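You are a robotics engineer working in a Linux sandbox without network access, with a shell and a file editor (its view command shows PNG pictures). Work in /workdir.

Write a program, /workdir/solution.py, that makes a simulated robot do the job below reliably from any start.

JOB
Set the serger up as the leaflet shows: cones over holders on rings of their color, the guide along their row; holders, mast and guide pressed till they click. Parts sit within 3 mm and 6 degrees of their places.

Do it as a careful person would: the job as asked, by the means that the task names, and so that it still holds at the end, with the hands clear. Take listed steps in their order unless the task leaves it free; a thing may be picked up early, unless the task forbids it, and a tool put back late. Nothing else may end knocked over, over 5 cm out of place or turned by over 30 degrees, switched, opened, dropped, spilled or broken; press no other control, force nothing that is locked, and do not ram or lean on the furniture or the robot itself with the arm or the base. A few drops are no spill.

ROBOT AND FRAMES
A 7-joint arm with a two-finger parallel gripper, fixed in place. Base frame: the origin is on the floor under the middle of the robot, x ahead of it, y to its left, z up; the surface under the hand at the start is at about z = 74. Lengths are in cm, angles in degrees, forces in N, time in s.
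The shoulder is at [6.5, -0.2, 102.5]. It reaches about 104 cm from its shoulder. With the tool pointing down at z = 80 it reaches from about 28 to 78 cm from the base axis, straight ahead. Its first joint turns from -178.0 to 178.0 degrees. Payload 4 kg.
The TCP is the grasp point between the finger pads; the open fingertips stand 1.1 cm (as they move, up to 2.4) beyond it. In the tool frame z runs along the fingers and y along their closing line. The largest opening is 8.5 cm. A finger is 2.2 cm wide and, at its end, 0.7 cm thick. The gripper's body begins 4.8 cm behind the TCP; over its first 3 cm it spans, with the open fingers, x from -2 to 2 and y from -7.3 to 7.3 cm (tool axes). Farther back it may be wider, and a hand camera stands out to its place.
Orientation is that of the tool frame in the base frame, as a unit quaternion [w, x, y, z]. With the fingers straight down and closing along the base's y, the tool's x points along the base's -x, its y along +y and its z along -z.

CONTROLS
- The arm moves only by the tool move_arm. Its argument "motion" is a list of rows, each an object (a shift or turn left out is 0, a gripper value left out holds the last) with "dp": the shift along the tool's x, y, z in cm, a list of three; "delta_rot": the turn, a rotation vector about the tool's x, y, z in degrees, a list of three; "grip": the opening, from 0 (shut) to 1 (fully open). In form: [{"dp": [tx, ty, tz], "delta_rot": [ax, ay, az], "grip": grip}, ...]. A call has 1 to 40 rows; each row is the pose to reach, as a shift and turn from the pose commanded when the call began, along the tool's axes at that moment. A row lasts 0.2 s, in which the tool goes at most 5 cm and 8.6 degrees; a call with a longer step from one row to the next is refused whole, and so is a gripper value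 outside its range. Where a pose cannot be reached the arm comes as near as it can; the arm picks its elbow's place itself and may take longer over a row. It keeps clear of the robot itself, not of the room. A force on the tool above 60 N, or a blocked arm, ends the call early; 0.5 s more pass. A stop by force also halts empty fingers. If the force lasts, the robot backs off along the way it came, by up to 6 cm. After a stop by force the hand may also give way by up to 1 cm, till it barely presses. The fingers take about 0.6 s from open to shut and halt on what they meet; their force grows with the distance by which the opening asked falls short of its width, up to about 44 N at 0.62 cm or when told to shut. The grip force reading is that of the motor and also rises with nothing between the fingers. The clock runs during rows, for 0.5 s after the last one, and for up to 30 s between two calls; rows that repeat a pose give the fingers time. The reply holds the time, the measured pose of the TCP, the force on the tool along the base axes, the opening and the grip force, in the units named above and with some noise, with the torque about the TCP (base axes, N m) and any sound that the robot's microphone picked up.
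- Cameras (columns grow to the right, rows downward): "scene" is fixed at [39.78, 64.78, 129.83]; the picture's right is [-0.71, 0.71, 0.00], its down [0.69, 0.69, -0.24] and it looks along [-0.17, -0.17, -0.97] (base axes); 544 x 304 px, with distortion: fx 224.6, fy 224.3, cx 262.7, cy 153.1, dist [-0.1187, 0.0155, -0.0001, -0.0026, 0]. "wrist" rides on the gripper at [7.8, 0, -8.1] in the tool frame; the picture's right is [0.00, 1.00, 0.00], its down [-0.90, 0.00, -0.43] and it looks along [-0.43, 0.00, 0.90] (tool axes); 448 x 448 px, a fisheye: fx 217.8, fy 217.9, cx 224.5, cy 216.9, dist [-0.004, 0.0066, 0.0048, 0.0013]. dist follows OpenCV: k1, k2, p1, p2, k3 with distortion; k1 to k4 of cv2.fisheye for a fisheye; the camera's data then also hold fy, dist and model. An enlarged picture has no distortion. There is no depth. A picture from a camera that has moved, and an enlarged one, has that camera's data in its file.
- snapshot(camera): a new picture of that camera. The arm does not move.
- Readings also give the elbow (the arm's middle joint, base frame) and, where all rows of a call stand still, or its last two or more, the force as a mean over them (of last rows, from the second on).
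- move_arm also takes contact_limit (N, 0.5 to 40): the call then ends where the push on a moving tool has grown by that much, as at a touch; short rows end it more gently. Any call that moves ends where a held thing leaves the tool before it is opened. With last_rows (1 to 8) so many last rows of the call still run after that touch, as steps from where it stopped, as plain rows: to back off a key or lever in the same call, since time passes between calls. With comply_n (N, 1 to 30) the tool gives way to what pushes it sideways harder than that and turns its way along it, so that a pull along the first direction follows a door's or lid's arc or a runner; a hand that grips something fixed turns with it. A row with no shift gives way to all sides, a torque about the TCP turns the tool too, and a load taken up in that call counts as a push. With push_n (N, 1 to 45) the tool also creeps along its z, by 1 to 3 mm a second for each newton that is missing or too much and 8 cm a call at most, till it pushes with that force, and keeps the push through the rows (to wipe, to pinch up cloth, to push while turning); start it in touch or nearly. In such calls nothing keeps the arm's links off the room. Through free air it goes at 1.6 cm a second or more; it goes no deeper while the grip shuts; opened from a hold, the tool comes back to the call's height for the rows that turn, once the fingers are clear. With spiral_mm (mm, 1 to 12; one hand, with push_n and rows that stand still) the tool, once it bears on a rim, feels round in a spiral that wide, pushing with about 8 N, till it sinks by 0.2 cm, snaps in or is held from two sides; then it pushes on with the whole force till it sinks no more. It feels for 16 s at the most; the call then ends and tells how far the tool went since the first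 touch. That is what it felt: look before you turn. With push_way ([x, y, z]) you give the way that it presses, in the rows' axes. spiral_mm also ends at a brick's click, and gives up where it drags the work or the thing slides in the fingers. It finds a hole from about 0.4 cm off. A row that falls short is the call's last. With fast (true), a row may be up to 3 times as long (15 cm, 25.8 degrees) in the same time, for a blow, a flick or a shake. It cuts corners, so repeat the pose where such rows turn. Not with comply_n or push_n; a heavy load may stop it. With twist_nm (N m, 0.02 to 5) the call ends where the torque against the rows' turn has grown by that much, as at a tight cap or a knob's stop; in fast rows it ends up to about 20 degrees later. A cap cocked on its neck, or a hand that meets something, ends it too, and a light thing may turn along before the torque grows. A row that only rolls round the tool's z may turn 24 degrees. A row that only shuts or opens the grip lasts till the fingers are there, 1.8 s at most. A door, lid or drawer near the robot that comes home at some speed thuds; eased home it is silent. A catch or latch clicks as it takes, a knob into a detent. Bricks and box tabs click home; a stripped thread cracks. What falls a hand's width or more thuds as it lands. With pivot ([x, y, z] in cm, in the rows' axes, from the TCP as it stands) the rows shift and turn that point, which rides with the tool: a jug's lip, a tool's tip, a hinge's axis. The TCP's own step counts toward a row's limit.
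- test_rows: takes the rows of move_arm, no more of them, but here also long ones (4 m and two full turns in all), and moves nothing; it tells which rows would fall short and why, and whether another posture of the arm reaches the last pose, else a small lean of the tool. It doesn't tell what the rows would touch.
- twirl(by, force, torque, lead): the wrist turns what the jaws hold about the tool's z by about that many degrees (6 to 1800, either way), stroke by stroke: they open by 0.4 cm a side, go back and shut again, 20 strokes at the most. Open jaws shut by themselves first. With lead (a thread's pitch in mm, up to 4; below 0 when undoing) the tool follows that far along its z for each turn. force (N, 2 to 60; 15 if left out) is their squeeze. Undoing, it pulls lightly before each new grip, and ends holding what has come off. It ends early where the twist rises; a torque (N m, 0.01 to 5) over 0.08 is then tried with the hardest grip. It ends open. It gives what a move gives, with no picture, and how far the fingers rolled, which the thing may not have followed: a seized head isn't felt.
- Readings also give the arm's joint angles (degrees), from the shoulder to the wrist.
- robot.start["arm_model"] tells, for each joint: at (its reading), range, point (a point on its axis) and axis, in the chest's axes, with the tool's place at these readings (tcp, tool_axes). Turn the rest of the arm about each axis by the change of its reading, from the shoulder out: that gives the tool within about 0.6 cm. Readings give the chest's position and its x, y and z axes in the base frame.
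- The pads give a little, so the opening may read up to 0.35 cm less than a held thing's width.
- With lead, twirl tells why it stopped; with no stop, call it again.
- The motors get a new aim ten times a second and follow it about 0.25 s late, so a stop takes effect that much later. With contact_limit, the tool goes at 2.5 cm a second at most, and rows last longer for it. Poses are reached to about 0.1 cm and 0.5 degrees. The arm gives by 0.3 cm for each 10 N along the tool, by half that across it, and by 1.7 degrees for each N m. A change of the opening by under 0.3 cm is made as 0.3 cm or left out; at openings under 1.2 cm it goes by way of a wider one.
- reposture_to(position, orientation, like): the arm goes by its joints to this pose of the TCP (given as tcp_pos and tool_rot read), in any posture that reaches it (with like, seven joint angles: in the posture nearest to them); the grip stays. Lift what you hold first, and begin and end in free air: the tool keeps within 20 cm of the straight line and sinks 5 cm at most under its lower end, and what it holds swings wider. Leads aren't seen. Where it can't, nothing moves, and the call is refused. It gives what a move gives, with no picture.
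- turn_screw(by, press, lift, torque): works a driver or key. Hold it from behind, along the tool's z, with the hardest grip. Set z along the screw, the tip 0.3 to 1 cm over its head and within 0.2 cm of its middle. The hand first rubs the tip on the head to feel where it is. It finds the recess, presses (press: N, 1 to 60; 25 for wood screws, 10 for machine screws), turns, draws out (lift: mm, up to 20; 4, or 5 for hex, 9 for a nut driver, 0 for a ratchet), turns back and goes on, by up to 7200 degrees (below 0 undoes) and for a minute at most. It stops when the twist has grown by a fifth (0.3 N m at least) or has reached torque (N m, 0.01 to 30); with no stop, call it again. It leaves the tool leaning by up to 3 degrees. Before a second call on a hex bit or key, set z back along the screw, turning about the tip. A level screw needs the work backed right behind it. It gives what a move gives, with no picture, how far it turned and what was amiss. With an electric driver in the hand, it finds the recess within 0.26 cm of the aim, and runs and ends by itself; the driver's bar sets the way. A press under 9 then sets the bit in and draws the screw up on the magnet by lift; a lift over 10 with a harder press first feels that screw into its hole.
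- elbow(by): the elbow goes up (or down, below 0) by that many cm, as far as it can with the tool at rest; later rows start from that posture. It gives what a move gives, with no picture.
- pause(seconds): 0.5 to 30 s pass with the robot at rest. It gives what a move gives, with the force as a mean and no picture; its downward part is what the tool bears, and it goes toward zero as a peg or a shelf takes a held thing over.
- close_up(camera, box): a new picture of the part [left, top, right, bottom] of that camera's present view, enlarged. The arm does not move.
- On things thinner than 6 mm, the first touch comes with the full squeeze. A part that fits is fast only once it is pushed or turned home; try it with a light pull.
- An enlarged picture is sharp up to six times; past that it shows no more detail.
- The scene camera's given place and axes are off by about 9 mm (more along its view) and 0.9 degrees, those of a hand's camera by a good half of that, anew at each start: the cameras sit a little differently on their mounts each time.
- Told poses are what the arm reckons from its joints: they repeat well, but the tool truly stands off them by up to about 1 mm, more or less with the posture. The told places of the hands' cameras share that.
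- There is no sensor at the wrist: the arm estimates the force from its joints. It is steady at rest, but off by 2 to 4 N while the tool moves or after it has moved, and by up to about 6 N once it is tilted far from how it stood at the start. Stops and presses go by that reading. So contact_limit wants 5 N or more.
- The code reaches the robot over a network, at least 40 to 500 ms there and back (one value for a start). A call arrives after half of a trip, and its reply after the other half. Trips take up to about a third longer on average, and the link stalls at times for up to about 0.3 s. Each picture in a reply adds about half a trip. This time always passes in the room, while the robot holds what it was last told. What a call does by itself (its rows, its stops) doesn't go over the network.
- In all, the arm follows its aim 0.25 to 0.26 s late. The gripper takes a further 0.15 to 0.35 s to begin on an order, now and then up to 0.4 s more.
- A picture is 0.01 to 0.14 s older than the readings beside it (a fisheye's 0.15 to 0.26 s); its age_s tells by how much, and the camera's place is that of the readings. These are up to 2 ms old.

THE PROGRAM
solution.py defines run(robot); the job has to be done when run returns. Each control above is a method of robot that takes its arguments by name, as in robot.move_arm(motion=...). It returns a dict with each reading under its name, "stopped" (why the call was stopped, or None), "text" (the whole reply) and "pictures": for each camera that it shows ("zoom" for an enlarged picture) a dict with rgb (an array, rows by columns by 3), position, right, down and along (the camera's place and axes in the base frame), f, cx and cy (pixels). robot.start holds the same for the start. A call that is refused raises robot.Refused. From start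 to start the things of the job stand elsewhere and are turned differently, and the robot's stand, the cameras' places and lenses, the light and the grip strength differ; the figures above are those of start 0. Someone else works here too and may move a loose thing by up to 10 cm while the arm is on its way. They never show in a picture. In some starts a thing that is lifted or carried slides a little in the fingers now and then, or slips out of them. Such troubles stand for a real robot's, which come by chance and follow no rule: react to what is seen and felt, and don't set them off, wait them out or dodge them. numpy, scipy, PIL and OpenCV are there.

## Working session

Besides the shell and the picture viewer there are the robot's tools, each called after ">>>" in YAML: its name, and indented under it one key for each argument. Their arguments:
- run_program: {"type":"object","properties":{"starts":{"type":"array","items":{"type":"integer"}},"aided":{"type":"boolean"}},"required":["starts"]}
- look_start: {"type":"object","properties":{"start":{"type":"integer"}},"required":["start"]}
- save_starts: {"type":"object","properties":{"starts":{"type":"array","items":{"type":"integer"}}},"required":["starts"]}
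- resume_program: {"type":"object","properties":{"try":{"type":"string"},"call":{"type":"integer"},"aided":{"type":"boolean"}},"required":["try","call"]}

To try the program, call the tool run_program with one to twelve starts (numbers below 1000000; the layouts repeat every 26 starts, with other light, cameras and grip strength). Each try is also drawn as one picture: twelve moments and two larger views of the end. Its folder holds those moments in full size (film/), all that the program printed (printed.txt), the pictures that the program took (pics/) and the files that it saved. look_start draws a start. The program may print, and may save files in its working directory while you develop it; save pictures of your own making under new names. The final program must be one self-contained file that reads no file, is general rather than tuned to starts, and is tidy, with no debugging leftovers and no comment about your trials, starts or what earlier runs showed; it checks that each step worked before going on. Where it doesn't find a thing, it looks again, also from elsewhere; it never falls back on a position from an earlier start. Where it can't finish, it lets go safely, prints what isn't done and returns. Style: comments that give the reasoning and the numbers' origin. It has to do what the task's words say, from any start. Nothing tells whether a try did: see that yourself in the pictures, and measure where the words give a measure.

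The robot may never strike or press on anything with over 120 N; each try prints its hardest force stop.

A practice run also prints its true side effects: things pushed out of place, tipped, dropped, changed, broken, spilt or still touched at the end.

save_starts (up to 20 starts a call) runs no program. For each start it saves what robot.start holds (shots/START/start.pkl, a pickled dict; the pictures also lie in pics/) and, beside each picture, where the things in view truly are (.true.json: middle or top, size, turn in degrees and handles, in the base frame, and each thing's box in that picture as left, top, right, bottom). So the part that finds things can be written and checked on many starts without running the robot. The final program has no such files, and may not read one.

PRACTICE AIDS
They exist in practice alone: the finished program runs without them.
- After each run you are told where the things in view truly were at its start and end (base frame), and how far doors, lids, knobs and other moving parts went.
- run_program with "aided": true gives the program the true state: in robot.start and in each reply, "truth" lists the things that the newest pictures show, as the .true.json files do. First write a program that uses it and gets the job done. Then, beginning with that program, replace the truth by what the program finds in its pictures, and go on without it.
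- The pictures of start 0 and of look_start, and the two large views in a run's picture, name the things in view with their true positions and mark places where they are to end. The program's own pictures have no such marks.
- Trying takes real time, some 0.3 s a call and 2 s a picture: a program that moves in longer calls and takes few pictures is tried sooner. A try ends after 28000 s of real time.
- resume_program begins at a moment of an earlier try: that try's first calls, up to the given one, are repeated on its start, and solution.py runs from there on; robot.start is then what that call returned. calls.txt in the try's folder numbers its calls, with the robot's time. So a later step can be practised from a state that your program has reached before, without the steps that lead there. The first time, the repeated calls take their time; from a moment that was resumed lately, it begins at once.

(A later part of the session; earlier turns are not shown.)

```bash
cd /workdir; cat dev/p6_bench.py; cat dev/mk.sh dev/b.sh dev/hook.py dev/cat3.py
```

```text
# ---------------------------------------------------------------- planning

OVERHEAD = TABLE + 37        # 8 cm over the tallest thing, the guide on its mast
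LEANS = (0, 10, -10, 20, -20, 30, 36)        # the farthest parts are only reached with a lean
HAND_RADIUS = 15             # the camera stands out by 10 cm, and more as the hand leans
ROBOT_BASE = chain((*SHOULDER[:2], 70, 9), (*SHOULDER[:2], 110, 9), 8)
MAST_IN_BLOCK = shift(z=BLOCK_HEIGHT - MAST_FOOT)
PINS = np.vstack([chain((x, 0, PLATE, 0.5), (x, 0, PIN_TOP - 0.4, 0.5), 5) for x in RING_X])


def arm_balls(pose, opening):
    wrist, elbow = wrist_and_elbow(pose)
    return np.vstack([carry_balls(pose, np.vstack([finger_balls(opening), HAND_BALLS])),
                      chain((*wrist, 5), (*elbow, 5.5), 6)])


def raised(pose, z):
    """The pose lifted to at least that height; as far as it has to be, it is drawn toward the
    robot and, failing that, straightened."""
    point, outward = np.r_[pose[:2, 3], max(z, pose[2, 3])], turn(z=azimuth(pose))[:3, 0]
    heading, lean, roll = hand_angles(pose)
    poses = (hand_pose(point + way * outward, heading, share * lean, share * roll)
             for share, way in product((1, 0.5, 0), sorted(range(-30, 30, 2), key=abs)))
    return next(filter(reachable, poses), hand_pose(point, heading, lean, roll))


def through(corners, *steps):
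    return [pose for pair in zip(corners, corners[1:]) for pose in between(*pair, *steps)]


def vantage(spot):
    """A pose over everything from which the hand points at the spot."""
    poses = [hand_pose(spot, bearing(spot - SHOULDER), lean)
             @ shift(z=(spot[2] - OVERHEAD) / np.cos(np.radians(lean)))
             for lean in (15, 20, 5, 28, -5, 36)]
    return next(filter(reachable, poses), raised(poses[0], OVERHEAD))


def grips(kind, awry):
    """The fingertips' possible poses in a part's frame, each with a cost; more if it is awry."""
    steep = [sign * lean for lean in kind.steep for sign in (1, -1) if awry]
    for lean, (place, cost) in product([*LEANS, *steep], kind.holds):
        # The grip rises with the lean, so that the fingertips' lower corner keeps its height.
        angle = np.radians(abs(lean))
        rise = 1.1 * np.sin(angle) - kind.depth * (1 - np.cos(angle))
        yield place @ hand_pose((0, 0, rise), 0, lean) @ shift(z=kind.depth), cost + 3 * abs(lean)
    yield from ((tips, 600) for tips in kind.clasps if awry)


def grasps(kind, pose):
    """The grips that come from above: a cost, the hand's pose in the part's frame, and a key
    that is the same for those that differ only by a turn about a round part's axis."""
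    for tips, cost in grips(kind, tilted(pose)):
        width = kind.span(tips)
        hand = pose @ tips @ shift(z=-fingertip(width))
        # One finger may be lower than the other, but only a thick part leaves room for much of that.
        if abs(hand[2, 1]) > max(0.35, width / 9) or hand[2, 2] > -0.4:
            continue
        balls = carry_balls(hand, finger_balls(width))
        lift = max(0, TABLE + 0.1 - min(balls[:, 2] - balls[:, 3]))
        grasp = inv(pose) @ shift(z=lift) @ hand
        if distances(carry_balls(grasp, HAND_BALLS), kind.balls).min() > 0:
            likeness = tuple((tips.ravel() if kind.period else tips[2]).round(2))
            yield cost + 200 * lift + 500 * abs(hand[2, 1]), grasp, likeness


class Bench:
    """What is known of the things on the table, and which poses and paths keep clear of them."""

    def __init__(self):
        self.serger = None
        self.leaflet, self.block = Part(LEAFLET, 'white'), Part(BLOCK, 'brown')
        self.mast, self.guide, self.catcher = Part(MAST, 'steel'), Part(GUIDE, 'white'), Part(CATCHER, 'teal')
        self.cones = [Part(CONE, colour) for colour in COLOURS]
        self.holders = [Part(HOLDER, 'black') for _ in COLOURS]
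        # Tall things first: once found, they can't be taken for the small ones.
        self.parts = [self.leaflet, self.block, self.mast, *self.cones, self.catcher, self.guide,
                      *self.holders]

    def set_serger(self, serger):
        self.serger = serger
        for holder, cone, x in zip(self.holders, self.cones, RING_X):
            holder.seat = cone.seat = serger @ shift(x, 0, PLATE)
        self.mast.seat = serger @ shift(*SOCKET) @ shift(z=-MAST_FOOT)
        self.guide.seat = self.mast.seat @ shift(z=MAST_SHOULDER)
        self.catcher.seat = serger @ shift(*TRAY)

    def known(self):
        return [part for part in self.parts if part.pose is not None]

    def clearances(self, balls, without=None):
        """Each ball's distance from the nearest thing on the table, or from the robot's base."""
        others = np.vstack([ROBOT_BASE, carry_balls(self.serger, PINS)] + [
            carry_balls(part.pose, part.kind.balls) for part in self.known() if part is not without])
        local = carry(inv(self.serger), balls[:, :3])[:, None]
        outside = np.maximum(SERGER_BOXES[:, ::2] - local, local - SERGER_BOXES[:, 1::2])
        to_serger = norm(np.maximum(outside, 0), axis=2).min(axis=1) - balls[:, 3]
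        return np.minimum(distances(balls, others), to_serger)

    def cost(self, part, place, grasp, slack=0.0, slanted=False):
        """How awkward it is to come straight down on the part at that place, with that grasp, and
        if `slanted` also along the fingers. The balls are a few millimetres too large; `slack` is
        how far they may overlap."""
        pose = place @ grasp
        if pose[2, 2] > 0.2 * slack - 0.48 or not (reachable(pose) and reachable(shift(z=9) @ pose)):
            return np.inf
        balls = arm_balls(pose, part.kind.span(grasp) + GAPE)
        if min(balls[:, 2] - balls[:, 3]) < TABLE - slack:
            return np.inf
        way = [(0, 0, z) for z in range(0, 27, 3)]
        way += [z * pose[:3, 2] / pose[2, 2] for z in range(2, 12, 2) if slanted]
        room = np.min([self.clearances(balls + (*offset, 0), part) for offset in way], axis=0)
        if room.min() < -slack:
            return np.inf
        sight = chain((*(pose @ CAMERA)[:3, 3], 0.5), (*place[:3, 3], 0.5), 20)[:14]
        return (10 * np.sum(np.maximum(2 - room, 0) ** 3)
                + 300 * (self.clearances(sight, part).min() < 0) + 100 * (1 + pose[2, 2])
                + abs(wrap(hand_angles(pose)[0] - azimuth(pose))) / 10)

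    def best_turn(self, part, place, grasp, slack=0.0):
        """Of the turns that look the same, the one in which the part is easiest to put there."""
        places = [place @ turn(z=spin) for spin in range(0, 360, part.kind.period or 15)]
        return min(((self.cost(part, turned, grasp, slack), turned) for turned in places),
                   key=itemgetter(0))

    def best_grasp(self, part, start, goal):
        """The least cost of taking the part from start to goal, and the hand's pose in its frame."""
        least, best, at_goal = np.inf, None, {}
        for cost, grasp, likeness in grasps(part.kind, start):
            cost += 100 * sum(gap(start @ grasp, other)[1] < 25 for other in part.tried)
            cost += self.cost(part, start, grasp, slack=0.3, slanted=fallen(start)) if cost < least else 0
            if cost < least:
                if likeness not in at_goal:
                    at_goal[likeness], _ = self.best_turn(part, goal, grasp)
                if cost + at_goal[likeness] < least:
                    least, best = cost + at_goal[likeness], grasp
        return least, best

    def rests(self, part, fall=None):
        """Where the part can be set down, nearest first: spots that parts have left are on the table."""
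        if part is self.mast and fall is None:
            return [part.home if self.block.pose is None else self.block.pose @ MAST_IN_BLOCK]
        homes = [other.home[:2, 3] for other in self.parts[3:] if other.home is not None]
        spots = homes + [(a + b) / 2 for a, b in combinations(homes, 2)]
        stances = part.kind.stances(fall)
        rests = []
        for spot in sorted(spots, key=lambda spot: norm(spot - part.last_seen[:2])):
            if all(norm(spot - part.kind.middle(rest)[:2]) > 6 for rest in rests):
                poses = [shift(*spot, TABLE) @ stance for stance in stances[::max(1, len(stances) // 4)]]
                rests += [pose for pose in poses
                          if self.clearances(carry_balls(pose, part.kind.balls), part).min() > 1.5]
        return rests

    def best_way(self, part, start):
        """Straight to the seat or, if that is awkward, first to a rest where it can be gripped
        better: the whole cost, and the grasp and goal of the first move."""
        least, grasp = self.best_grasp(part, start, part.seat)
        goal, rests = part.seat, self.rests(part)[:8] if least > 150 else []
        if fallen(start) and part.kind.rights_from:
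            rests += self.rests(part, turn(y=part.kind.rights_from))[:16]
        for rest in rests:
            cost, other = self.best_grasp(part, start, rest)
            if cost < least and not fallen(start):
                cost += 50 + self.best_grasp(part, rest, part.seat)[0]
            if cost < least - 20:
                least, grasp, goal = cost, other, rest
        return least, grasp, goal

    def ways_round(self, part):
        """Ways that first lay a fallen part down elsewhere, in the form that best_way gives."""
        for rest in self.rests(part, part.kind.falls[0]):
            cost, grasp = self.best_grasp(part, part.pose, rest)
            if grasp is not None:
                onward = min(self.best_way(part, rest)[0], 2000)     # at worst it is moved once more
                yield cost + 3 * gap(rest, part.pose)[0] + onward, grasp, rest

    def make_room(self, part):
        """The nearest loose cone or holder, with a grasp and a rest that take it out of the way."""
        def distance(point):
            return norm(point[:2] - part.last_seen[:2])

        loose = [other for other in self.known() if other.kind in (CONE, HOLDER) and other is not part
                 and not other.seated and distance(other.last_seen) < HAND_RADIUS]
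        for other in sorted(loose, key=lambda other: distance(other.last_seen)):
            for rest in self.rests(other):
                if distance(rest[:3, 3]) > HAND_RADIUS:
                    _, grasp = self.best_grasp(other, other.pose, rest)
                    if grasp is not None:
                        return other, grasp, rest
        raise Setback('there is no room for the hand')

    def plan(self, part):
        """The next move toward seating a part: what to pick up, the grasp and the goal."""
        ways = [self.best_way(part, part.pose)]
        if ways[0][0] == np.inf and fallen(part.pose):
            ways += islice(self.ways_round(part), 10)
        _, grasp, goal = min(ways, key=itemgetter(0))
        return self.make_room(part) if grasp is None else (part, grasp, goal)

    def route(self, start, goal, opening, part=None, hold=None, lowest=0.0):
        """Up, across and down, no higher than it takes to clear everything by 2.5 cm; where no
        way gives that much, the one with the most room. A part is carried gently, and round
        things rather than high over them."""
        def room(pose):
            if wrist_and_elbow(pose) is None:
                return -np.inf
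            balls = arm_balls(pose, opening)
            if part is not None:
                balls = np.vstack([balls, carry_balls(pose @ hold, part.kind.balls)])
            return self.clearances(balls, part).min()

        def allowance(pose):
            """Near a goal that is itself tight, the way can't be wide."""
            return max(0, tightness - 0.25 * norm(pose[:2, 3] - goal[:2, 3]))

        tightness = min(2.8 - room(goal), 1.7)
        detours = [[]] + [[shift(*way) @ goal] for way in lathe((0, 13))[::4] if part is not None]
        step = STEP if part is None else STEP / 2
        best, needed = None, 0.8
        heights = np.arange(max(lowest, min(start[2, 3], goal[2, 3])), TABLE + 58, 3)
        for z, detour in product(heights, detours):
            stops = [raised(pose, z) for pose in (start, *detour, goal)]
            corners = stops[:1] + [raised(pose, 0) for pose in through(stops, 8, 14)]
            if not all(reachable(pose) and room(pose) + allowance(pose) > needed for pose in corners):
                continue
            spare = min(room(pose) + allowance(pose) for pose in through(corners, 2, 4))
            rise, fall = between(start, corners[0]), between(corners[-1], goal)
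            if spare > needed and min(map(room, rise + fall)) > min(0, room(rise[0]), room(goal)) - 0.5:
                # The arm lags, so the two sharp corners are held for a row.
                best = rise + corners[:1] + through(corners, step) + corners[-1:] + fall
                needed = min(spare + 0.3, 2.5)
                if spare > 2.5:
                    break
        if best is None:
            raise Setback('there is no free way')
        return best


# ---------------------------------------------------------------- looking

# Spots to look at, in the serger's frame: behind the rings, in front, then all around.
SEARCH_SPOTS = ((16, 24), (-6, 10), (0, 42), (0, -40), (20, 0), (-16, 28), (-16, -8), (-14, -34),
                (20, -32), (0, -64), (0, 64))
SCAN_RADIUS = 27
# The share of an outline that lies on edges is 0.7 to 0.9 for a part (the mast, which mirrors
# the table, gives 0.2 less), up to 0.3 on the bare table and up to 0.6 in clutter.
FOUND = 0.45


def found_anew(kind):
    return FOUND if kind is MAST else 0.65


class Eyes:
    """Keeps the bench's knowledge up to date with the wrist camera."""

    def __init__(self, robot, arm, bench):
        self.robot, self.arm, self.bench = robot, arm, bench
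        self.mount, self.cast = np.eye(4), np.ones(3)
        self.lens = View(robot.start['pictures']['wrist'], self.mount)
        self.lens.told = inv(arm.pose) @ self.lens.told          # so it projects from the tool's frame
        self.lens.remount(self.mount)

    def look(self, points=None, margin=0.0):
        """The whole fisheye picture, or an enlargement of the points with `margin` cm around."""
        if points is None:
            picture = self.robot.snapshot(camera='wrist')['pictures']['wrist']
        else:
            points = carry(inv(self.arm.pose), points)
            size = min(self.lens.rgb.shape[:2]) - 1
            pixels = np.clip(self.lens.project(points), 0, size)
            border = self.lens.focal[0] * margin / norm(points - self.lens.eye, axis=1).min()
            half = np.clip(np.ptp(pixels, axis=0).max() / 2 + border, size / 12, size / 2)
            middle = np.clip((pixels.min(axis=0) + pixels.max(axis=0)) / 2, half, size - half)
            box = np.r_[middle - half, middle + half].round().astype(int).tolist()
            picture = self.robot.close_up(camera='wrist', box=box)['pictures']['zoom']
        view = View(picture, self.mount)
        globe = lathe((-0.7, 0.7), (0, 1), (0.7, 0.7))[::4]
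        for ball in carry_balls(self.arm.pose, np.vstack([finger_balls(self.arm.opening), HAND_BALLS[:2]])):
            view.cover(ball[:3] + ball[3] * globe)
        return view

    def find_serger(self):
        """Looks around from high up until the rings show, then calibrates on them."""
        self.arm.follow([shift(z=z) @ self.arm.pose
                         for z in np.linspace(0, OVERHEAD + 7 - self.arm.pose[2, 3], 10)[1:]])
        lookouts = [hand_pose(SHOULDER + carry(turn(z=around), (45, 0, 14)), around, 20)
                    for around in (25, -25, 65, 0, 45, -55, 95)]
        self.arm.unwind(lookouts[0])
        for lookout in lookouts:
            self.arm.go(lookout)
            rough = spot_rings(self.look())
            if rough is not None and self.calibrate(rough):
                return
        raise Setback("the serger's rings are nowhere to be seen")

    def calibrate(self, rough):
        """Views with different turns of the hand tell the mount's error from the serger's pose."""
        views = []
        for eye, heading, lean in (((-2, 6, 48), 10, 25), ((0, 8, 42), -80, 10),
                                   ((-8, 4, 42), 0, 30), ((0, 3, 42), 95, 15)):
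            self.arm.go(raised(rough @ hand_pose(eye, heading, lean) @ shift(*-CAMERA[:3, 3]), 0))
            views.append(self.look(carry(rough, slab(31, 8, PLATE, PLATE)), 1.5))
        serger, mount, agreeing = fit_rings(views, rough, self.mount, (1.0, 0.6, 0.35), True)
        if agreeing < 600:                   # of 1152
            return False
        self.bench.set_serger(serger)
        self.mount = mount
        self.lens.remount(mount)
        plate = carry(serger, [lathe((PLATE, 1.9)) + (x, 0, 0) for x in RING_X])
        grey = np.median([lookup(view.rgb, view.project(plate)) for view in views], axis=(0, 1, 2))
        self.cast = grey / grey.mean() / PLATE_GREY
        return True

    def inspect(self, kind, pose, play):
        return fit_outline([self.look(kind.corners(pose), play[0] + 0.5)], kind, pose, play)

    def inspect_loose(self, kind, pose, needed=FOUND):
        """The exact pose of a part that rests near `pose`; None if there is none."""
        size = kind.length(pose)
        reach, spin = max(1.2, size / 12), 100 / size * bool(kind.period or fallen(pose))
        pose, share = self.inspect(kind, pose, (reach, reach, 0, 0, 0, spin))
        return pose if share > needed - 0.08 * fallen(pose) else None    # lying, it shows fewer edges

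    def hover(self, spot):
        arm, goal = self.arm, vantage(spot)
        try:
            arm.follow(self.bench.route(arm.pose, goal, arm.opening, lowest=OVERHEAD))
        except Setback:                      # a steep hand can bar the way up; the next try starts upright
            upright = raised(hand_pose(arm.pose[:3, 3], azimuth(arm.pose), 10), 0)
            arm.follow(self.bench.route(arm.pose, upright, arm.opening))
            raise
        finally:                             # over many moves the elbow drifts to the side
            if abs(arm.reply['joint angles'][2]) > 50 and arm.pose[2, 3] > OVERHEAD - 1:
                arm.unwind(goal)
        if arm.opening < FULL_OPENING - 0.5:
            arm.grip(FULL_OPENING)           # open fingers hide the least

    def cover_serger(self, view):
        for box in SERGER_BOXES:
            view.cover(carry(self.bench.serger, box_corners(box)))

    def overview(self, spot, radius):
        """A picture of the table around a spot. Parts that have left their places are forgotten."""
        bench = self.bench
        view = self.look(spot + lathe((0, radius)))
        self.cover_serger(view)
        known = bench.known()
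        shapes = [silhouette(view, part.kind, part.pose) for part in known]
        alone = view.clear * (np.sum(shapes, axis=0) == 1)
        for part, shape in zip(known, shapes):
            corners = view.project(part.kind.corners(part.pose))
            if (part.seated or part.kind in (MAST, LEAFLET) or norm((part.last_seen - spot)[:2]) > radius
                    or corners.min() < 0 or corners.max() > len(shape) or alone[shape > 0].mean() < 0.7):
                continue
            coloured, _ = colour_layers(view, self.cast, part.paint)
            if np.average(coloured, weights=alone * shape) < 0.6:
                part.update(self.inspect_loose(part.kind, part.pose))
        if bench.block.pose is None and not bench.mast.seated:
            bench.mast.update(None)
        return view

    def find_upright(self, part, view, spot):
        bench, kind, stances, radius = self.bench, part.kind, part.kind.stances(), SCAN_RADIUS
        if part is bench.leaflet:            # it stands behind the parts and faces the robot's side
            stances = [turn(z=bearing(bench.serger[:, 0]) - yaw) @ stances[0] for yaw in range(54, 127, 4)]
            spot, radius = carry(bench.serger, (28, 25, 0)), 22
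        if part is bench.mast:               # steel mirrors the table, but it can only stand in a hole
            holes = [] if bench.block.pose is None else [bench.block.pose @ MAST_IN_BLOCK, part.seat]
            poses = [hole for hole in holes if norm(hole[:3, 3] - spot) < radius]
        else:
            poses = sightings(view, colour_layers(view, self.cast, part.paint), kind, stances, spot, radius)
        poses = (self.inspect_loose(kind, pose, found_anew(kind)) for pose in islice(poses, 3))
        return next((pose for pose in poses if pose is not None), None)

    def find_fallen(self, part, spot):
        """A part that lies on its side, or on something else."""
        kind, view = part.kind, self.look(spot + lathe((0, SCAN_RADIUS)))
        if kind in SLENDER:                  # they have the serger's colours
            self.cover_serger(view)
        for other in self.bench.known():
            view.clear *= 1 - silhouette(view, other.kind, other.pose)
        sides = [kind.stances(fall) for fall in [None] * (kind is not MAST) + list(kind.falls)]
        layers = colour_layers(view, self.cast, part.paint, clutter=0.8)
        for rough in islice(sightings(view, layers, kind, sum(sides, []), spot, SCAN_RADIUS), 2):
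            pose, share = self.survey(part, sides, rough)
            if not tilted(pose):             # small tilts and heights are the fit's own errors
                pose = shift(*pose[:3, 3]) @ turn(z=bearing(pose[:, 0]))
            height = kind.corners(pose)[:, 2].min() - TABLE
            needed = FOUND + (0.1 if kind in SLENDER else 0.03)          # rods fit any long edge
            if share > needed and height > -1:
                return shift(z=-height) @ pose if height < 0.7 else pose
        return None

    def survey(self, part, sides, rough):
        """Views from three sides give a part's tilt and height: on the table, the plate or a pin."""
        def fit(guess, play):
            """On its head a holder shows just one circle; rings fit that too, but less well."""
            pose, share = fit_outline(views, kind, guess, play)
            return pose, share - 0.15 * (tilt_of(pose) > 150)

        kind, middle = part.kind, np.r_[part.kind.middle(rough)[:2], TABLE]
        views, guesses = [], [rough]
        for offset in lathe((0, 12))[::12]:
            self.hover(middle + offset)
            view = self.look(kind.corners(rough), 5)
            for other in self.bench.known():         # tall things hide it, and twins mislead
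                if other.kind is kind or other.kind.top(other.pose) > TABLE + 10:
                    view.clear *= 1 - silhouette(view, other.kind, other.pose)
            views.append(view)
            layers = colour_layers(view, self.cast, part.paint, clutter=0.8)
            for height, stances in product((0, PLATE, (PLATE + PIN_TOP) / 2), sides):
                guesses += islice(sightings(view, layers, kind, shift(z=height) @ stances, middle, 4), 1)
        # Colour hardly tells a part's two ends apart; edges do.
        guesses += [shift(*kind.middle(pose)) @ turn(z=180) @ shift(*-kind.middle(pose)) @ pose
                    for pose in guesses]
        best, _ = max((fit(guess, (1.5, 1.5, 2, 15, 15, 15)) for guess in guesses), key=itemgetter(1))
        return fit(best, (0.7, 0.7, 1, 6, 6, 6))

    def scan(self, spot, thorough):
        """Looks down on a spot and finds the missing parts around it; fallen ones if `thorough`."""
        self.hover(spot)
        view = self.overview(spot, SCAN_RADIUS)
        for part in sorted(self.bench.parts, key=lambda part: part.pose is None):
            # In a single view, a guide that has dropped on its side passes for an upright one.
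            if part.pose is None and not (part.tried and part.kind is GUIDE):
                part.update(self.find_upright(part, view, spot))
            if part.pose is None and thorough and part.kind.falls:
                part.update(self.find_fallen(part, spot))
            if part.pose is not None:
                view.clear *= 1 - silhouette(view, part.kind, part.pose)

    def search(self, wanted=None):
        """Scans one spot after the other until all parts are found: first where the wanted part
        and the missing ones were last seen, then ever farther from there."""
        bench = self.bench
        near = [part.last_seen for part in bench.parts[2:]
                if part.home is not None and (part is wanted or part.pose is None)]
        far = sorted((carry(bench.serger, (x, y, 0)) for x, y in SEARCH_SPOTS),
                     key=lambda spot: min((norm(spot - other) for other in near), default=0))
        needed = bench.parts if wanted is None else bench.parts[2:]
        for spots, thorough in product((near, far), (False, True)):
            for spot in spots:
                with suppress(Setback):
                    self.scan(spot, thorough)
                if all(part.pose is not None for part in needed):
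                    return
cd /workdir/dev; cat p1_base.py p2_arm.py p3_view.py p4_parts.py p5_fit.py "$@" > ../solution.py; python -m py_compile ../solution.py
sh /workdir/dev/mk.sh p6_bench.py p7_job.py hook.py


# ================= development hooks
import pickle as _pk, time as _tm
_LOG=[]
_OUT=open('log.txt','w',buffering=1)
_print=print
def _log(*a): _print(*a,file=_OUT)
def print(*a): _print(*a); _log('>>>',*a)
class _Spy:
    def __init__(s,r): s._r=r; s.start=r.start; s.Refused=r.Refused; s.n=0; s.last=r.start; s.truth=r.start.get('truth'); s.seen={}
    def __getattr__(s,name):
        f=getattr(s._r,name)
        def call(**k):
            import sys
            r=f(**k); s.n+=1
            st=[]; fr=sys._getframe(1)
            while fr and fr.f_code.co_name not in('run','_run'): st.append(fr.f_code.co_name); fr=fr.f_back
            st='>'.join([x for x in st[::-1] if x not in('send','follow','<lambda>','<genexpr>','work','attempt')])
            if r.get('truth') is not None: s.truth=r['truth']
            if any(a.startswith('out of') for a in r): _log('     joints',r['joint angles'],r['elbow'])
            if 'tcp_pos' in r:
                s.last=r
                ex={a:b for a,b in r.items() if a not in('time_s','tcp_pos','tool_rot','ft_force','ft_torque','grip_width','finger_force','joint angles','elbow','chest position','chest axes','text','pictures','truth','mean force') and not a.startswith(('joints allow','stopped in')) and b is not None}
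                if 'stopped' in ex: ex['stopped']=ex['stopped'].replace('the force on the tool changed by as much as was asked','TOUCH').split('; the commanded')[0]
                T=shift(); T[:3,:3]=Rotation.from_quat(np.roll(r['tool_rot'],-1)).as_matrix()
                _log(f"  #{s.n} {r['time_s']:.0f}s {st} p{r['tcp_pos']} a{np.round(hand_angles(T),1).tolist()} F{r['ft_force']} w{r['grip_width']} f{r['finger_force']:.0f} j3={r['joint angles'][2]:.0f}",{a:b for a,b in k.items() if a not in('motion','position','orientation','like','push_way')} or '',ex or '')
            for c,p in (r.get('pictures') or {}).items():
                p=dict(p); p['rgb']=cv2.imencode('.jpg',np.asarray(p['rgb'])[...,::-1],[1,97,cv2.IMWRITE_JPEG_SAMPLING_FACTOR,cv2.IMWRITE_JPEG_SAMPLING_FACTOR_444])[1]
                J=_JOB[0] if _JOB else None
                p.update(n=s.n,tag=st,truth=r.get('truth'),tcp=s.last['tcp_pos'],rot=s.last['tool_rot'],w=s.last['grip_width'],mount=J.eyes.mount,serger=J.bench.serger,white=J.eyes.cast,parts=[(q.kind.name,q.paint,q.pose,q.seated) for q in J.bench.parts],fits=[])
                _LOG.append(p); _log(f"  #{s.n} pic {len(_LOG)-1} {st}")
            return r
        return call
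_JOB=[]
_fo=fit_outline
_NM={'holder':'cone holder','cone':'serger cone','mast':'thread mast','guide':'thread guide'}
def fit_outline(views,kind,pose,play,frame=None):
    F,sh=_fo(views,kind,pose,play,frame); J=_JOB[0]
    for v,p in zip(views,_LOG[-len(views):]):
        P,_=outline(v,kind,F); p['fits'].append((v.project(carry(F,P)),np.full(len(P),sh>FOUND))); p.setdefault('args',[]).append((kind.name,pose,play,frame,F,sh,len(views)))
    ts=[t for t in (J.robot.truth or []) if t['name']==_NM.get(kind.name,kind.name)]; c=np.vstack(kind.pieces); c=carry(F,(c.min(0)+c.max(0))/2); tr=''
    if ts: t=min(ts,key=lambda t:norm(c-t['centre'])); tr=f"truth off {c-t['centre']} tilt {t['tilt']}"
    B=inv(J.arm.pose) if frame is not None else np.eye(4)
    _log(f"     fit {kind.name} {sh:.2f} at {(inv(J.bench.serger)@F)[:3,3]} tilt {tilt_of(F):.1f} moved {(B@F-B@pose)[:3,3]} {Rotation.from_matrix((B@F@inv(B@pose))[:3,:3]).as_rotvec(degrees=True).round(1)} {tr}")
    return F,sh
_init=Job.__init__
def _i(s,*a): _JOB.append(s); _init(s,*a)
Job.__init__=_i
_run=run
def run(robot):
    np.set_printoptions(precision=2,suppress=True,linewidth=200)
    try: _run(_Spy(robot))
    finally: _pk.dump(_LOG,open('log.pkl','wb')); _log('cpu %.0f'%_tm.process_time())
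_chk=Job.check
def _c(s,part,seat):
    import sys
    def tr(fr,ev,arg):
        if fr.f_code is not _chk.__code__: return None
        if ev in('return','exception') and 'miss' in fr.f_locals: _log('     miss',part.kind.name,fr.f_locals['miss'][:3,3],'%.1f'%fr.f_locals.get('angle',-1))
        return tr
    sys.settrace(tr)
    try: _chk(s,part,seat)
    finally: sys.settrace(None)
Job.check=_c
def _work(s):
    b=s.bench; s.eyes.find_serger()
    keep=b.parts
    b.parts=[b.leaflet,b.block,b.catcher,b.guide]
    for xy in ((0,-40),(-14,-34),(20,-32),(0,-64)):
        with suppress(Setback): s.eyes.scan(carry(b.serger,(*xy,0)),False)
        if b.catcher.pose is not None and b.guide.pose is not None: break
    s.install([b.catcher])
    for p in b.parts:
        if p is not b.catcher: p.seated=True
Job.work=_work
_ms=Job.measure_seat
def _m(s,kind,seat):
    r=_ms(s,kind,seat); _log('SEAT',(inv(s.bench.serger)@r)[:3,3],'serger',s.bench.serger[:3,3],bearing(s.bench.serger[:,0])); return r
Job.measure_seat=_m
```

```bash
cd /workdir; ls -d runs/06*; for d in runs/063_*; do echo == $d; grep -E "SEAT|miss trim|fit tray|>>>" $d/log.txt | cut -c1-200 | head -50; done; cat dev/t19.py dev/t21.py dev/t30.py
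```

```text
runs/060_start136
runs/061_start136
runs/062_start131
runs/062_start133
runs/062_start139
runs/063_start122
runs/063_start130
runs/063_start131
runs/063_start133
runs/063_start139
== runs/063_start122
     fit tray 0.78 at [ -7.93 -26.67   1.  ] tilt 0.0 moved [0.03 0.07 0.  ] [0. 0. 0.] 
SEAT [ -7.93 -26.67   1.  ] serger [32.   40.54 74.  ] 44.96497182611756
     miss trim catcher [-0.07 -0.12  0.04] 0.2
>>> The serger is set up.
== runs/063_start130
>>> trim catcher: things are no longer where they were
     fit tray 0.74 at [ -7.95 -26.73   1.  ] tilt 0.0 moved [0.05 0.02 0.  ] [ 0.  0. -0.] 
SEAT [ -7.95 -26.73   1.  ] serger [35.49 44.05 74.  ] 44.97711603430718
     miss trim catcher [ 0.13 -0.07  0.03] 0.7
>>> The serger is set up.
== runs/063_start131
     fit tray 0.65 at [ -7.79 -26.76   1.  ] tilt 0.0 moved [ 0.21 -0.06  0.  ] [ 0.  0. -0.] 
SEAT [ -7.79 -26.76   1.  ] serger [56.19  1.09 74.  ] -0.13425467776739186
     miss trim catcher [0.11 0.11 0.08] 0.4
     miss trim catcher [0.11 0.11 0.08] 0.4
>>> trim catcher: it is off the middle of its tray
>>> trim catcher: it slipped out of the fingers
>>> trim catcher: it slipped out of the fingers
     fit tray 0.73 at [ -7.88 -26.83   1.  ] tilt 0.0 moved [ 0.12 -0.13  0.  ] [ 0.  0. -0.] 
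SEAT [ -7.88 -26.83   1.  ] serger [56.19  1.09 74.  ] -0.13425467776739186
>>> trim catcher: it slipped out of the fingers
>>> trim catcher: there is no room for the hand
>>> trim catcher: there is no room for the hand
>>> trim catcher: there is no room for the hand
>>> trim catcher: there is no room for the hand
>>> trim catcher: there is no room for the hand
>>> trim catcher: there is no room for the hand
>>> trim catcher: there is no room for the hand
>>> Stopped: the trim catcher could not be seated.
>>> Not in place: trim catcher, guide
== runs/063_start133
     fit tray 0.77 at [ -8.31 -26.81   1.  ] tilt 0.0 moved [-0.14 -0.3   0.  ] [0. 0. 0.] 
SEAT [ -8.31 -26.81   1.  ] serger [28.57 44.17 74.  ] 45.22817065658568
     miss trim catcher [ 0.16  0.23 -0.03] 0.3
     miss trim catcher [ 0.16  0.23 -0.03] 0.3
>>> trim catcher: it is off the middle of its tray
     fit tray 0.78 at [ -8.27 -26.79   1.  ] tilt 0.0 moved [-0.12 -0.25  0.  ] [0. 0. 0.] 
SEAT [ -8.27 -26.79   1.  ] serger [28.57 44.17 74.  ] 45.22817065658568
     miss trim catcher [ 0.17  0.13 -0.03] 0.5
     miss trim catcher [ 0.17  0.13 -0.03] 0.5
>>> trim catcher: it is off the middle of its tray
     fit tray 0.78 at [ -8.28 -26.81   1.  ] tilt 0.0 moved [-0.11 -0.28  0.  ] [0. 0. 0.] 
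SEAT [ -8.28 -26.81   1.  ] serger [28.57 44.17 74.  ] 45.22817065658568
     miss trim catcher [0.17 0.12 0.03] 0.5
     miss trim catcher [0.17 0.12 0.03] 0.5
>>> trim catcher: it is off the middle of its tray
     fit tray 0.69 at [ -8.07 -27.1    1.  ] tilt 0.0 moved [ 0.23 -0.33  0.  ] [0. 0. 0.] 
SEAT [ -8.07 -27.1    1.  ] serger [28.57 44.17 74.  ] 45.22817065658568
     miss trim catcher [-0.21 -0.11 -0.  ] 0.1
     miss trim catcher [-0.21 -0.11 -0.  ] 0.1
>>> trim catcher: it is off the middle of its tray
     fit tray 0.75 at [ -8.24 -26.94   1.  ] tilt 0.0 moved [ 0.   -0.33  0.  ] [0. 0. 0.] 
SEAT [ -8.24 -26.94   1.  ] serger [28.57 44.17 74.  ] 45.22817065658568
     miss trim catcher [-0.07  0.17 -0.03] 0.3
     miss trim catcher [-0.07  0.17 -0.03] 0.3
>>> trim catcher: it is off the middle of its tray
     fit tray 0.75 at [ -8.23 -26.72   1.  ] tilt 0.0 moved [-0.14 -0.18  0.  ] [0. 0. 0.] 
SEAT [ -8.23 -26.72   1.  ] serger [28.57 44.17 74.  ] 45.22817065658568
     miss trim catcher [-0.26  0.03 -0.02] 0.4
     miss trim catcher [-0.26  0.03 -0.02] 0.4
>>> trim catcher: it is off the middle of its tray
>>> trim catcher: it slipped out of the fingers
     fit tray 0.81 at [ -8.32 -26.84   1.  ] tilt 0.0 moved [-0.13 -0.33  0.  ] [0. 0. 0.] 
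SEAT [ -8.32 -26.84   1.  ] serger [28.57 44.17 74.  ] 45.22817065658568
     miss trim catcher [ 0.11  0.17 -0.02] 0.0
     miss trim catcher [ 0.11  0.17 -0.02] 0.0
>>> trim catcher: it is off the middle of its tray
     fit tray 0.72 at [ -8.05 -27.11   1.  ] tilt 0.0 moved [ 0.25 -0.32  0.  ] [0. 0. 0.] 
SEAT [ -8.05 -27.11   1.  ] serger [28.57 44.17 74.  ] 45.22817065658568
     miss trim catcher [-0.2  -0.06 -0.  ] 0.1
     miss trim catcher [-0.2  -0.06 -0.  ] 0.1
>>> trim catcher: it is off the middle of its tray
     fit tray 0.75 at [ -8.22 -27.01   1.  ] tilt 0.0 moved [ 0.07 -0.38  0.  ] [0. 0. 0.] 
SEAT [ -8.22 -27.01   1.  ] serger [28.57 44.17 74.  ] 45.22817065658568
     miss trim catcher [-0.18  0.13 -0.07] 0.4
     miss trim catcher [-0.18  0.13 -0.07] 0.4
>>> trim catcher: it is off the middle of its tray
     fit tray 0.75 at [ -8.25 -26.77   1.  ] tilt 0.0 moved [-0.13 -0.23  0.  ] [0. 0. 0.] 
SEAT [ -8.25 -26.77   1.  ] serger [28.57 44.17 74.  ] 45.22817065658568
     miss trim catcher [-0.17 -0.21 -0.04] 0.4
     miss trim catcher [-0.17 -0.21 -0.04] 0.4
== runs/063_start139
     fit tray 0.71 at [ -7.6  -26.56   1.  ] tilt 0.0 moved [0.4  0.13 0.  ] [0. 0. 0.] 
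SEAT [ -7.6  -26.56   1.  ] serger [51.13 16.   74.  ] -0.49137750936082286
     miss trim catcher [ 0.12 -0.16  0.14] 0.6
     miss trim catcher [ 0.12 -0.16  0.14] 0.6
>>> trim catcher: it is off the middle of its tray
>>> trim catcher: it slipped out of the fingers
>>> trim catcher: there is no room for the hand
>>> trim catcher: there is no room for the hand
>>> trim catcher: there is no room for the hand
>>> trim catcher: there is no room for the hand
>>> trim catcher: there is no room for the hand
>>> trim catcher: there is no room for the hand
>>> trim catcher: there is no room for the hand
>>> trim catcher: there is no room for the hand
>>> trim catcher: there is no room for the hand
>>> Stopped: the trim catcher could not be seated.
>>> Not in place: trim catcher, guide
# t19.py RUNNO : the picture before each LOST, with true tilts
import sys,glob,re
exec(open('/workdir/dev/off.py').read())
ims=[]
for d in sorted(glob.glob(f'/workdir/runs/{sys.argv[1]}_*')):
    r=d.split('/')[-1]; L=None; last=None; firstafter={}
    for line in open(d+'/log.txt'):
        m=re.search(r' pic (\d+) (.*)',line)
        if m and 'overview' in m[2]: last=int(m[1])
        if 'LOST' in line or 'Stopped:' in line:
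            L=L or load(r); p=L[last]; nm=[k for k in NAMES if NAMES[k].name in line][0]; k=NAMES[nm]
            print(r,last,line.strip())
            print('   true',[(np.round(t['centre'],1).tolist(),t['tilt']) for t in p['truth'] if t['name']==nm])
            print('   mine',[(c,None if T is None else (k.middle(T).round(1).tolist(),round(tilt_of(T)))) for a,c,T,s in p['parts'] if a==k.name and not s])
            ims.append(draw(mk(p),[(k,T,(0,255,0)) for a,c,T,s in p['parts'] if a==k.name and T is not None and not s],r+' '+k.name,400))
mont(ims,3,'/tmp/a.png')
# replans the situations in which a part was given up
import sys,glob,re
exec(open('/workdir/dev/off.py').read())
def full_bench(L,i):
    b=Bench(); b.set_serger(L[i]['serger'])
    for p in L[:i+1]:
        for q,(a,c,T,s) in zip(b.parts,p['parts']): q.update(T); q.seated=s
    return b
if __name__=='__main__':
  for d in sorted(glob.glob(f'/workdir/runs/{sys.argv[1]}_*')):
    r=d.split('/')[-1]; L=None; last=None; prev=''
    for line in open(d+'/log.txt'):
        m=re.search(r' pic (\d+) (.*)',line)
        if m and 'overview' in m[2]: last=int(m[1])
        if ('LOST' in line or 'Stopped:' in line) and 'no room' in prev:
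            L=L or load(r); b=full_bench(L,last)
            for q in b.parts:
                if str(q) in line and not q.seated and q.pose is not None:
                    t=time.time()
                    try:
                        q,g,goal=b.plan(q); print(r,q,'tilt %.0f'%tilt_of(q.pose),'span %.1f'%q.kind.span(g),np.round(hand_angles(q.pose@g)),'->','seat' if goal is q.seat else (goal[:3,3],round(tilt_of(goal))),'%.1fs'%(time.time()-t))
                    except Setback as e: print(r,q,'tilt %.0f'%tilt_of(q.pose),e,'%.1fs'%(time.time()-t))
        if line.startswith('>>>'): prev=line
import sys
sys.argv=['x','049']
src=open('t21.py').read().split("if __name__")[0]
exec(src)
L=load('049_start2'); b=full_bench(L,74); q=b.catcher
print(np.round(inv(b.serger)@q.pose,2))
b.guide.pose=None
n=0
for cost,g,like in grasps(q.kind,q.pose):
    c=b.cost(q,q.pose,g,slack=0.3)
    pose=q.pose@g
    r=reachable(pose)
    room=None
    if r:
        balls=arm_balls(pose,q.kind.span(g)+GAPE)
        room=[round(b.clearances(balls+(0,0,z,0),q).min(),1) for z in range(0,27,3)]
    print(round(cost),np.round(g[:3,3],1),np.round(hand_angles(pose)),r,c,room)
```

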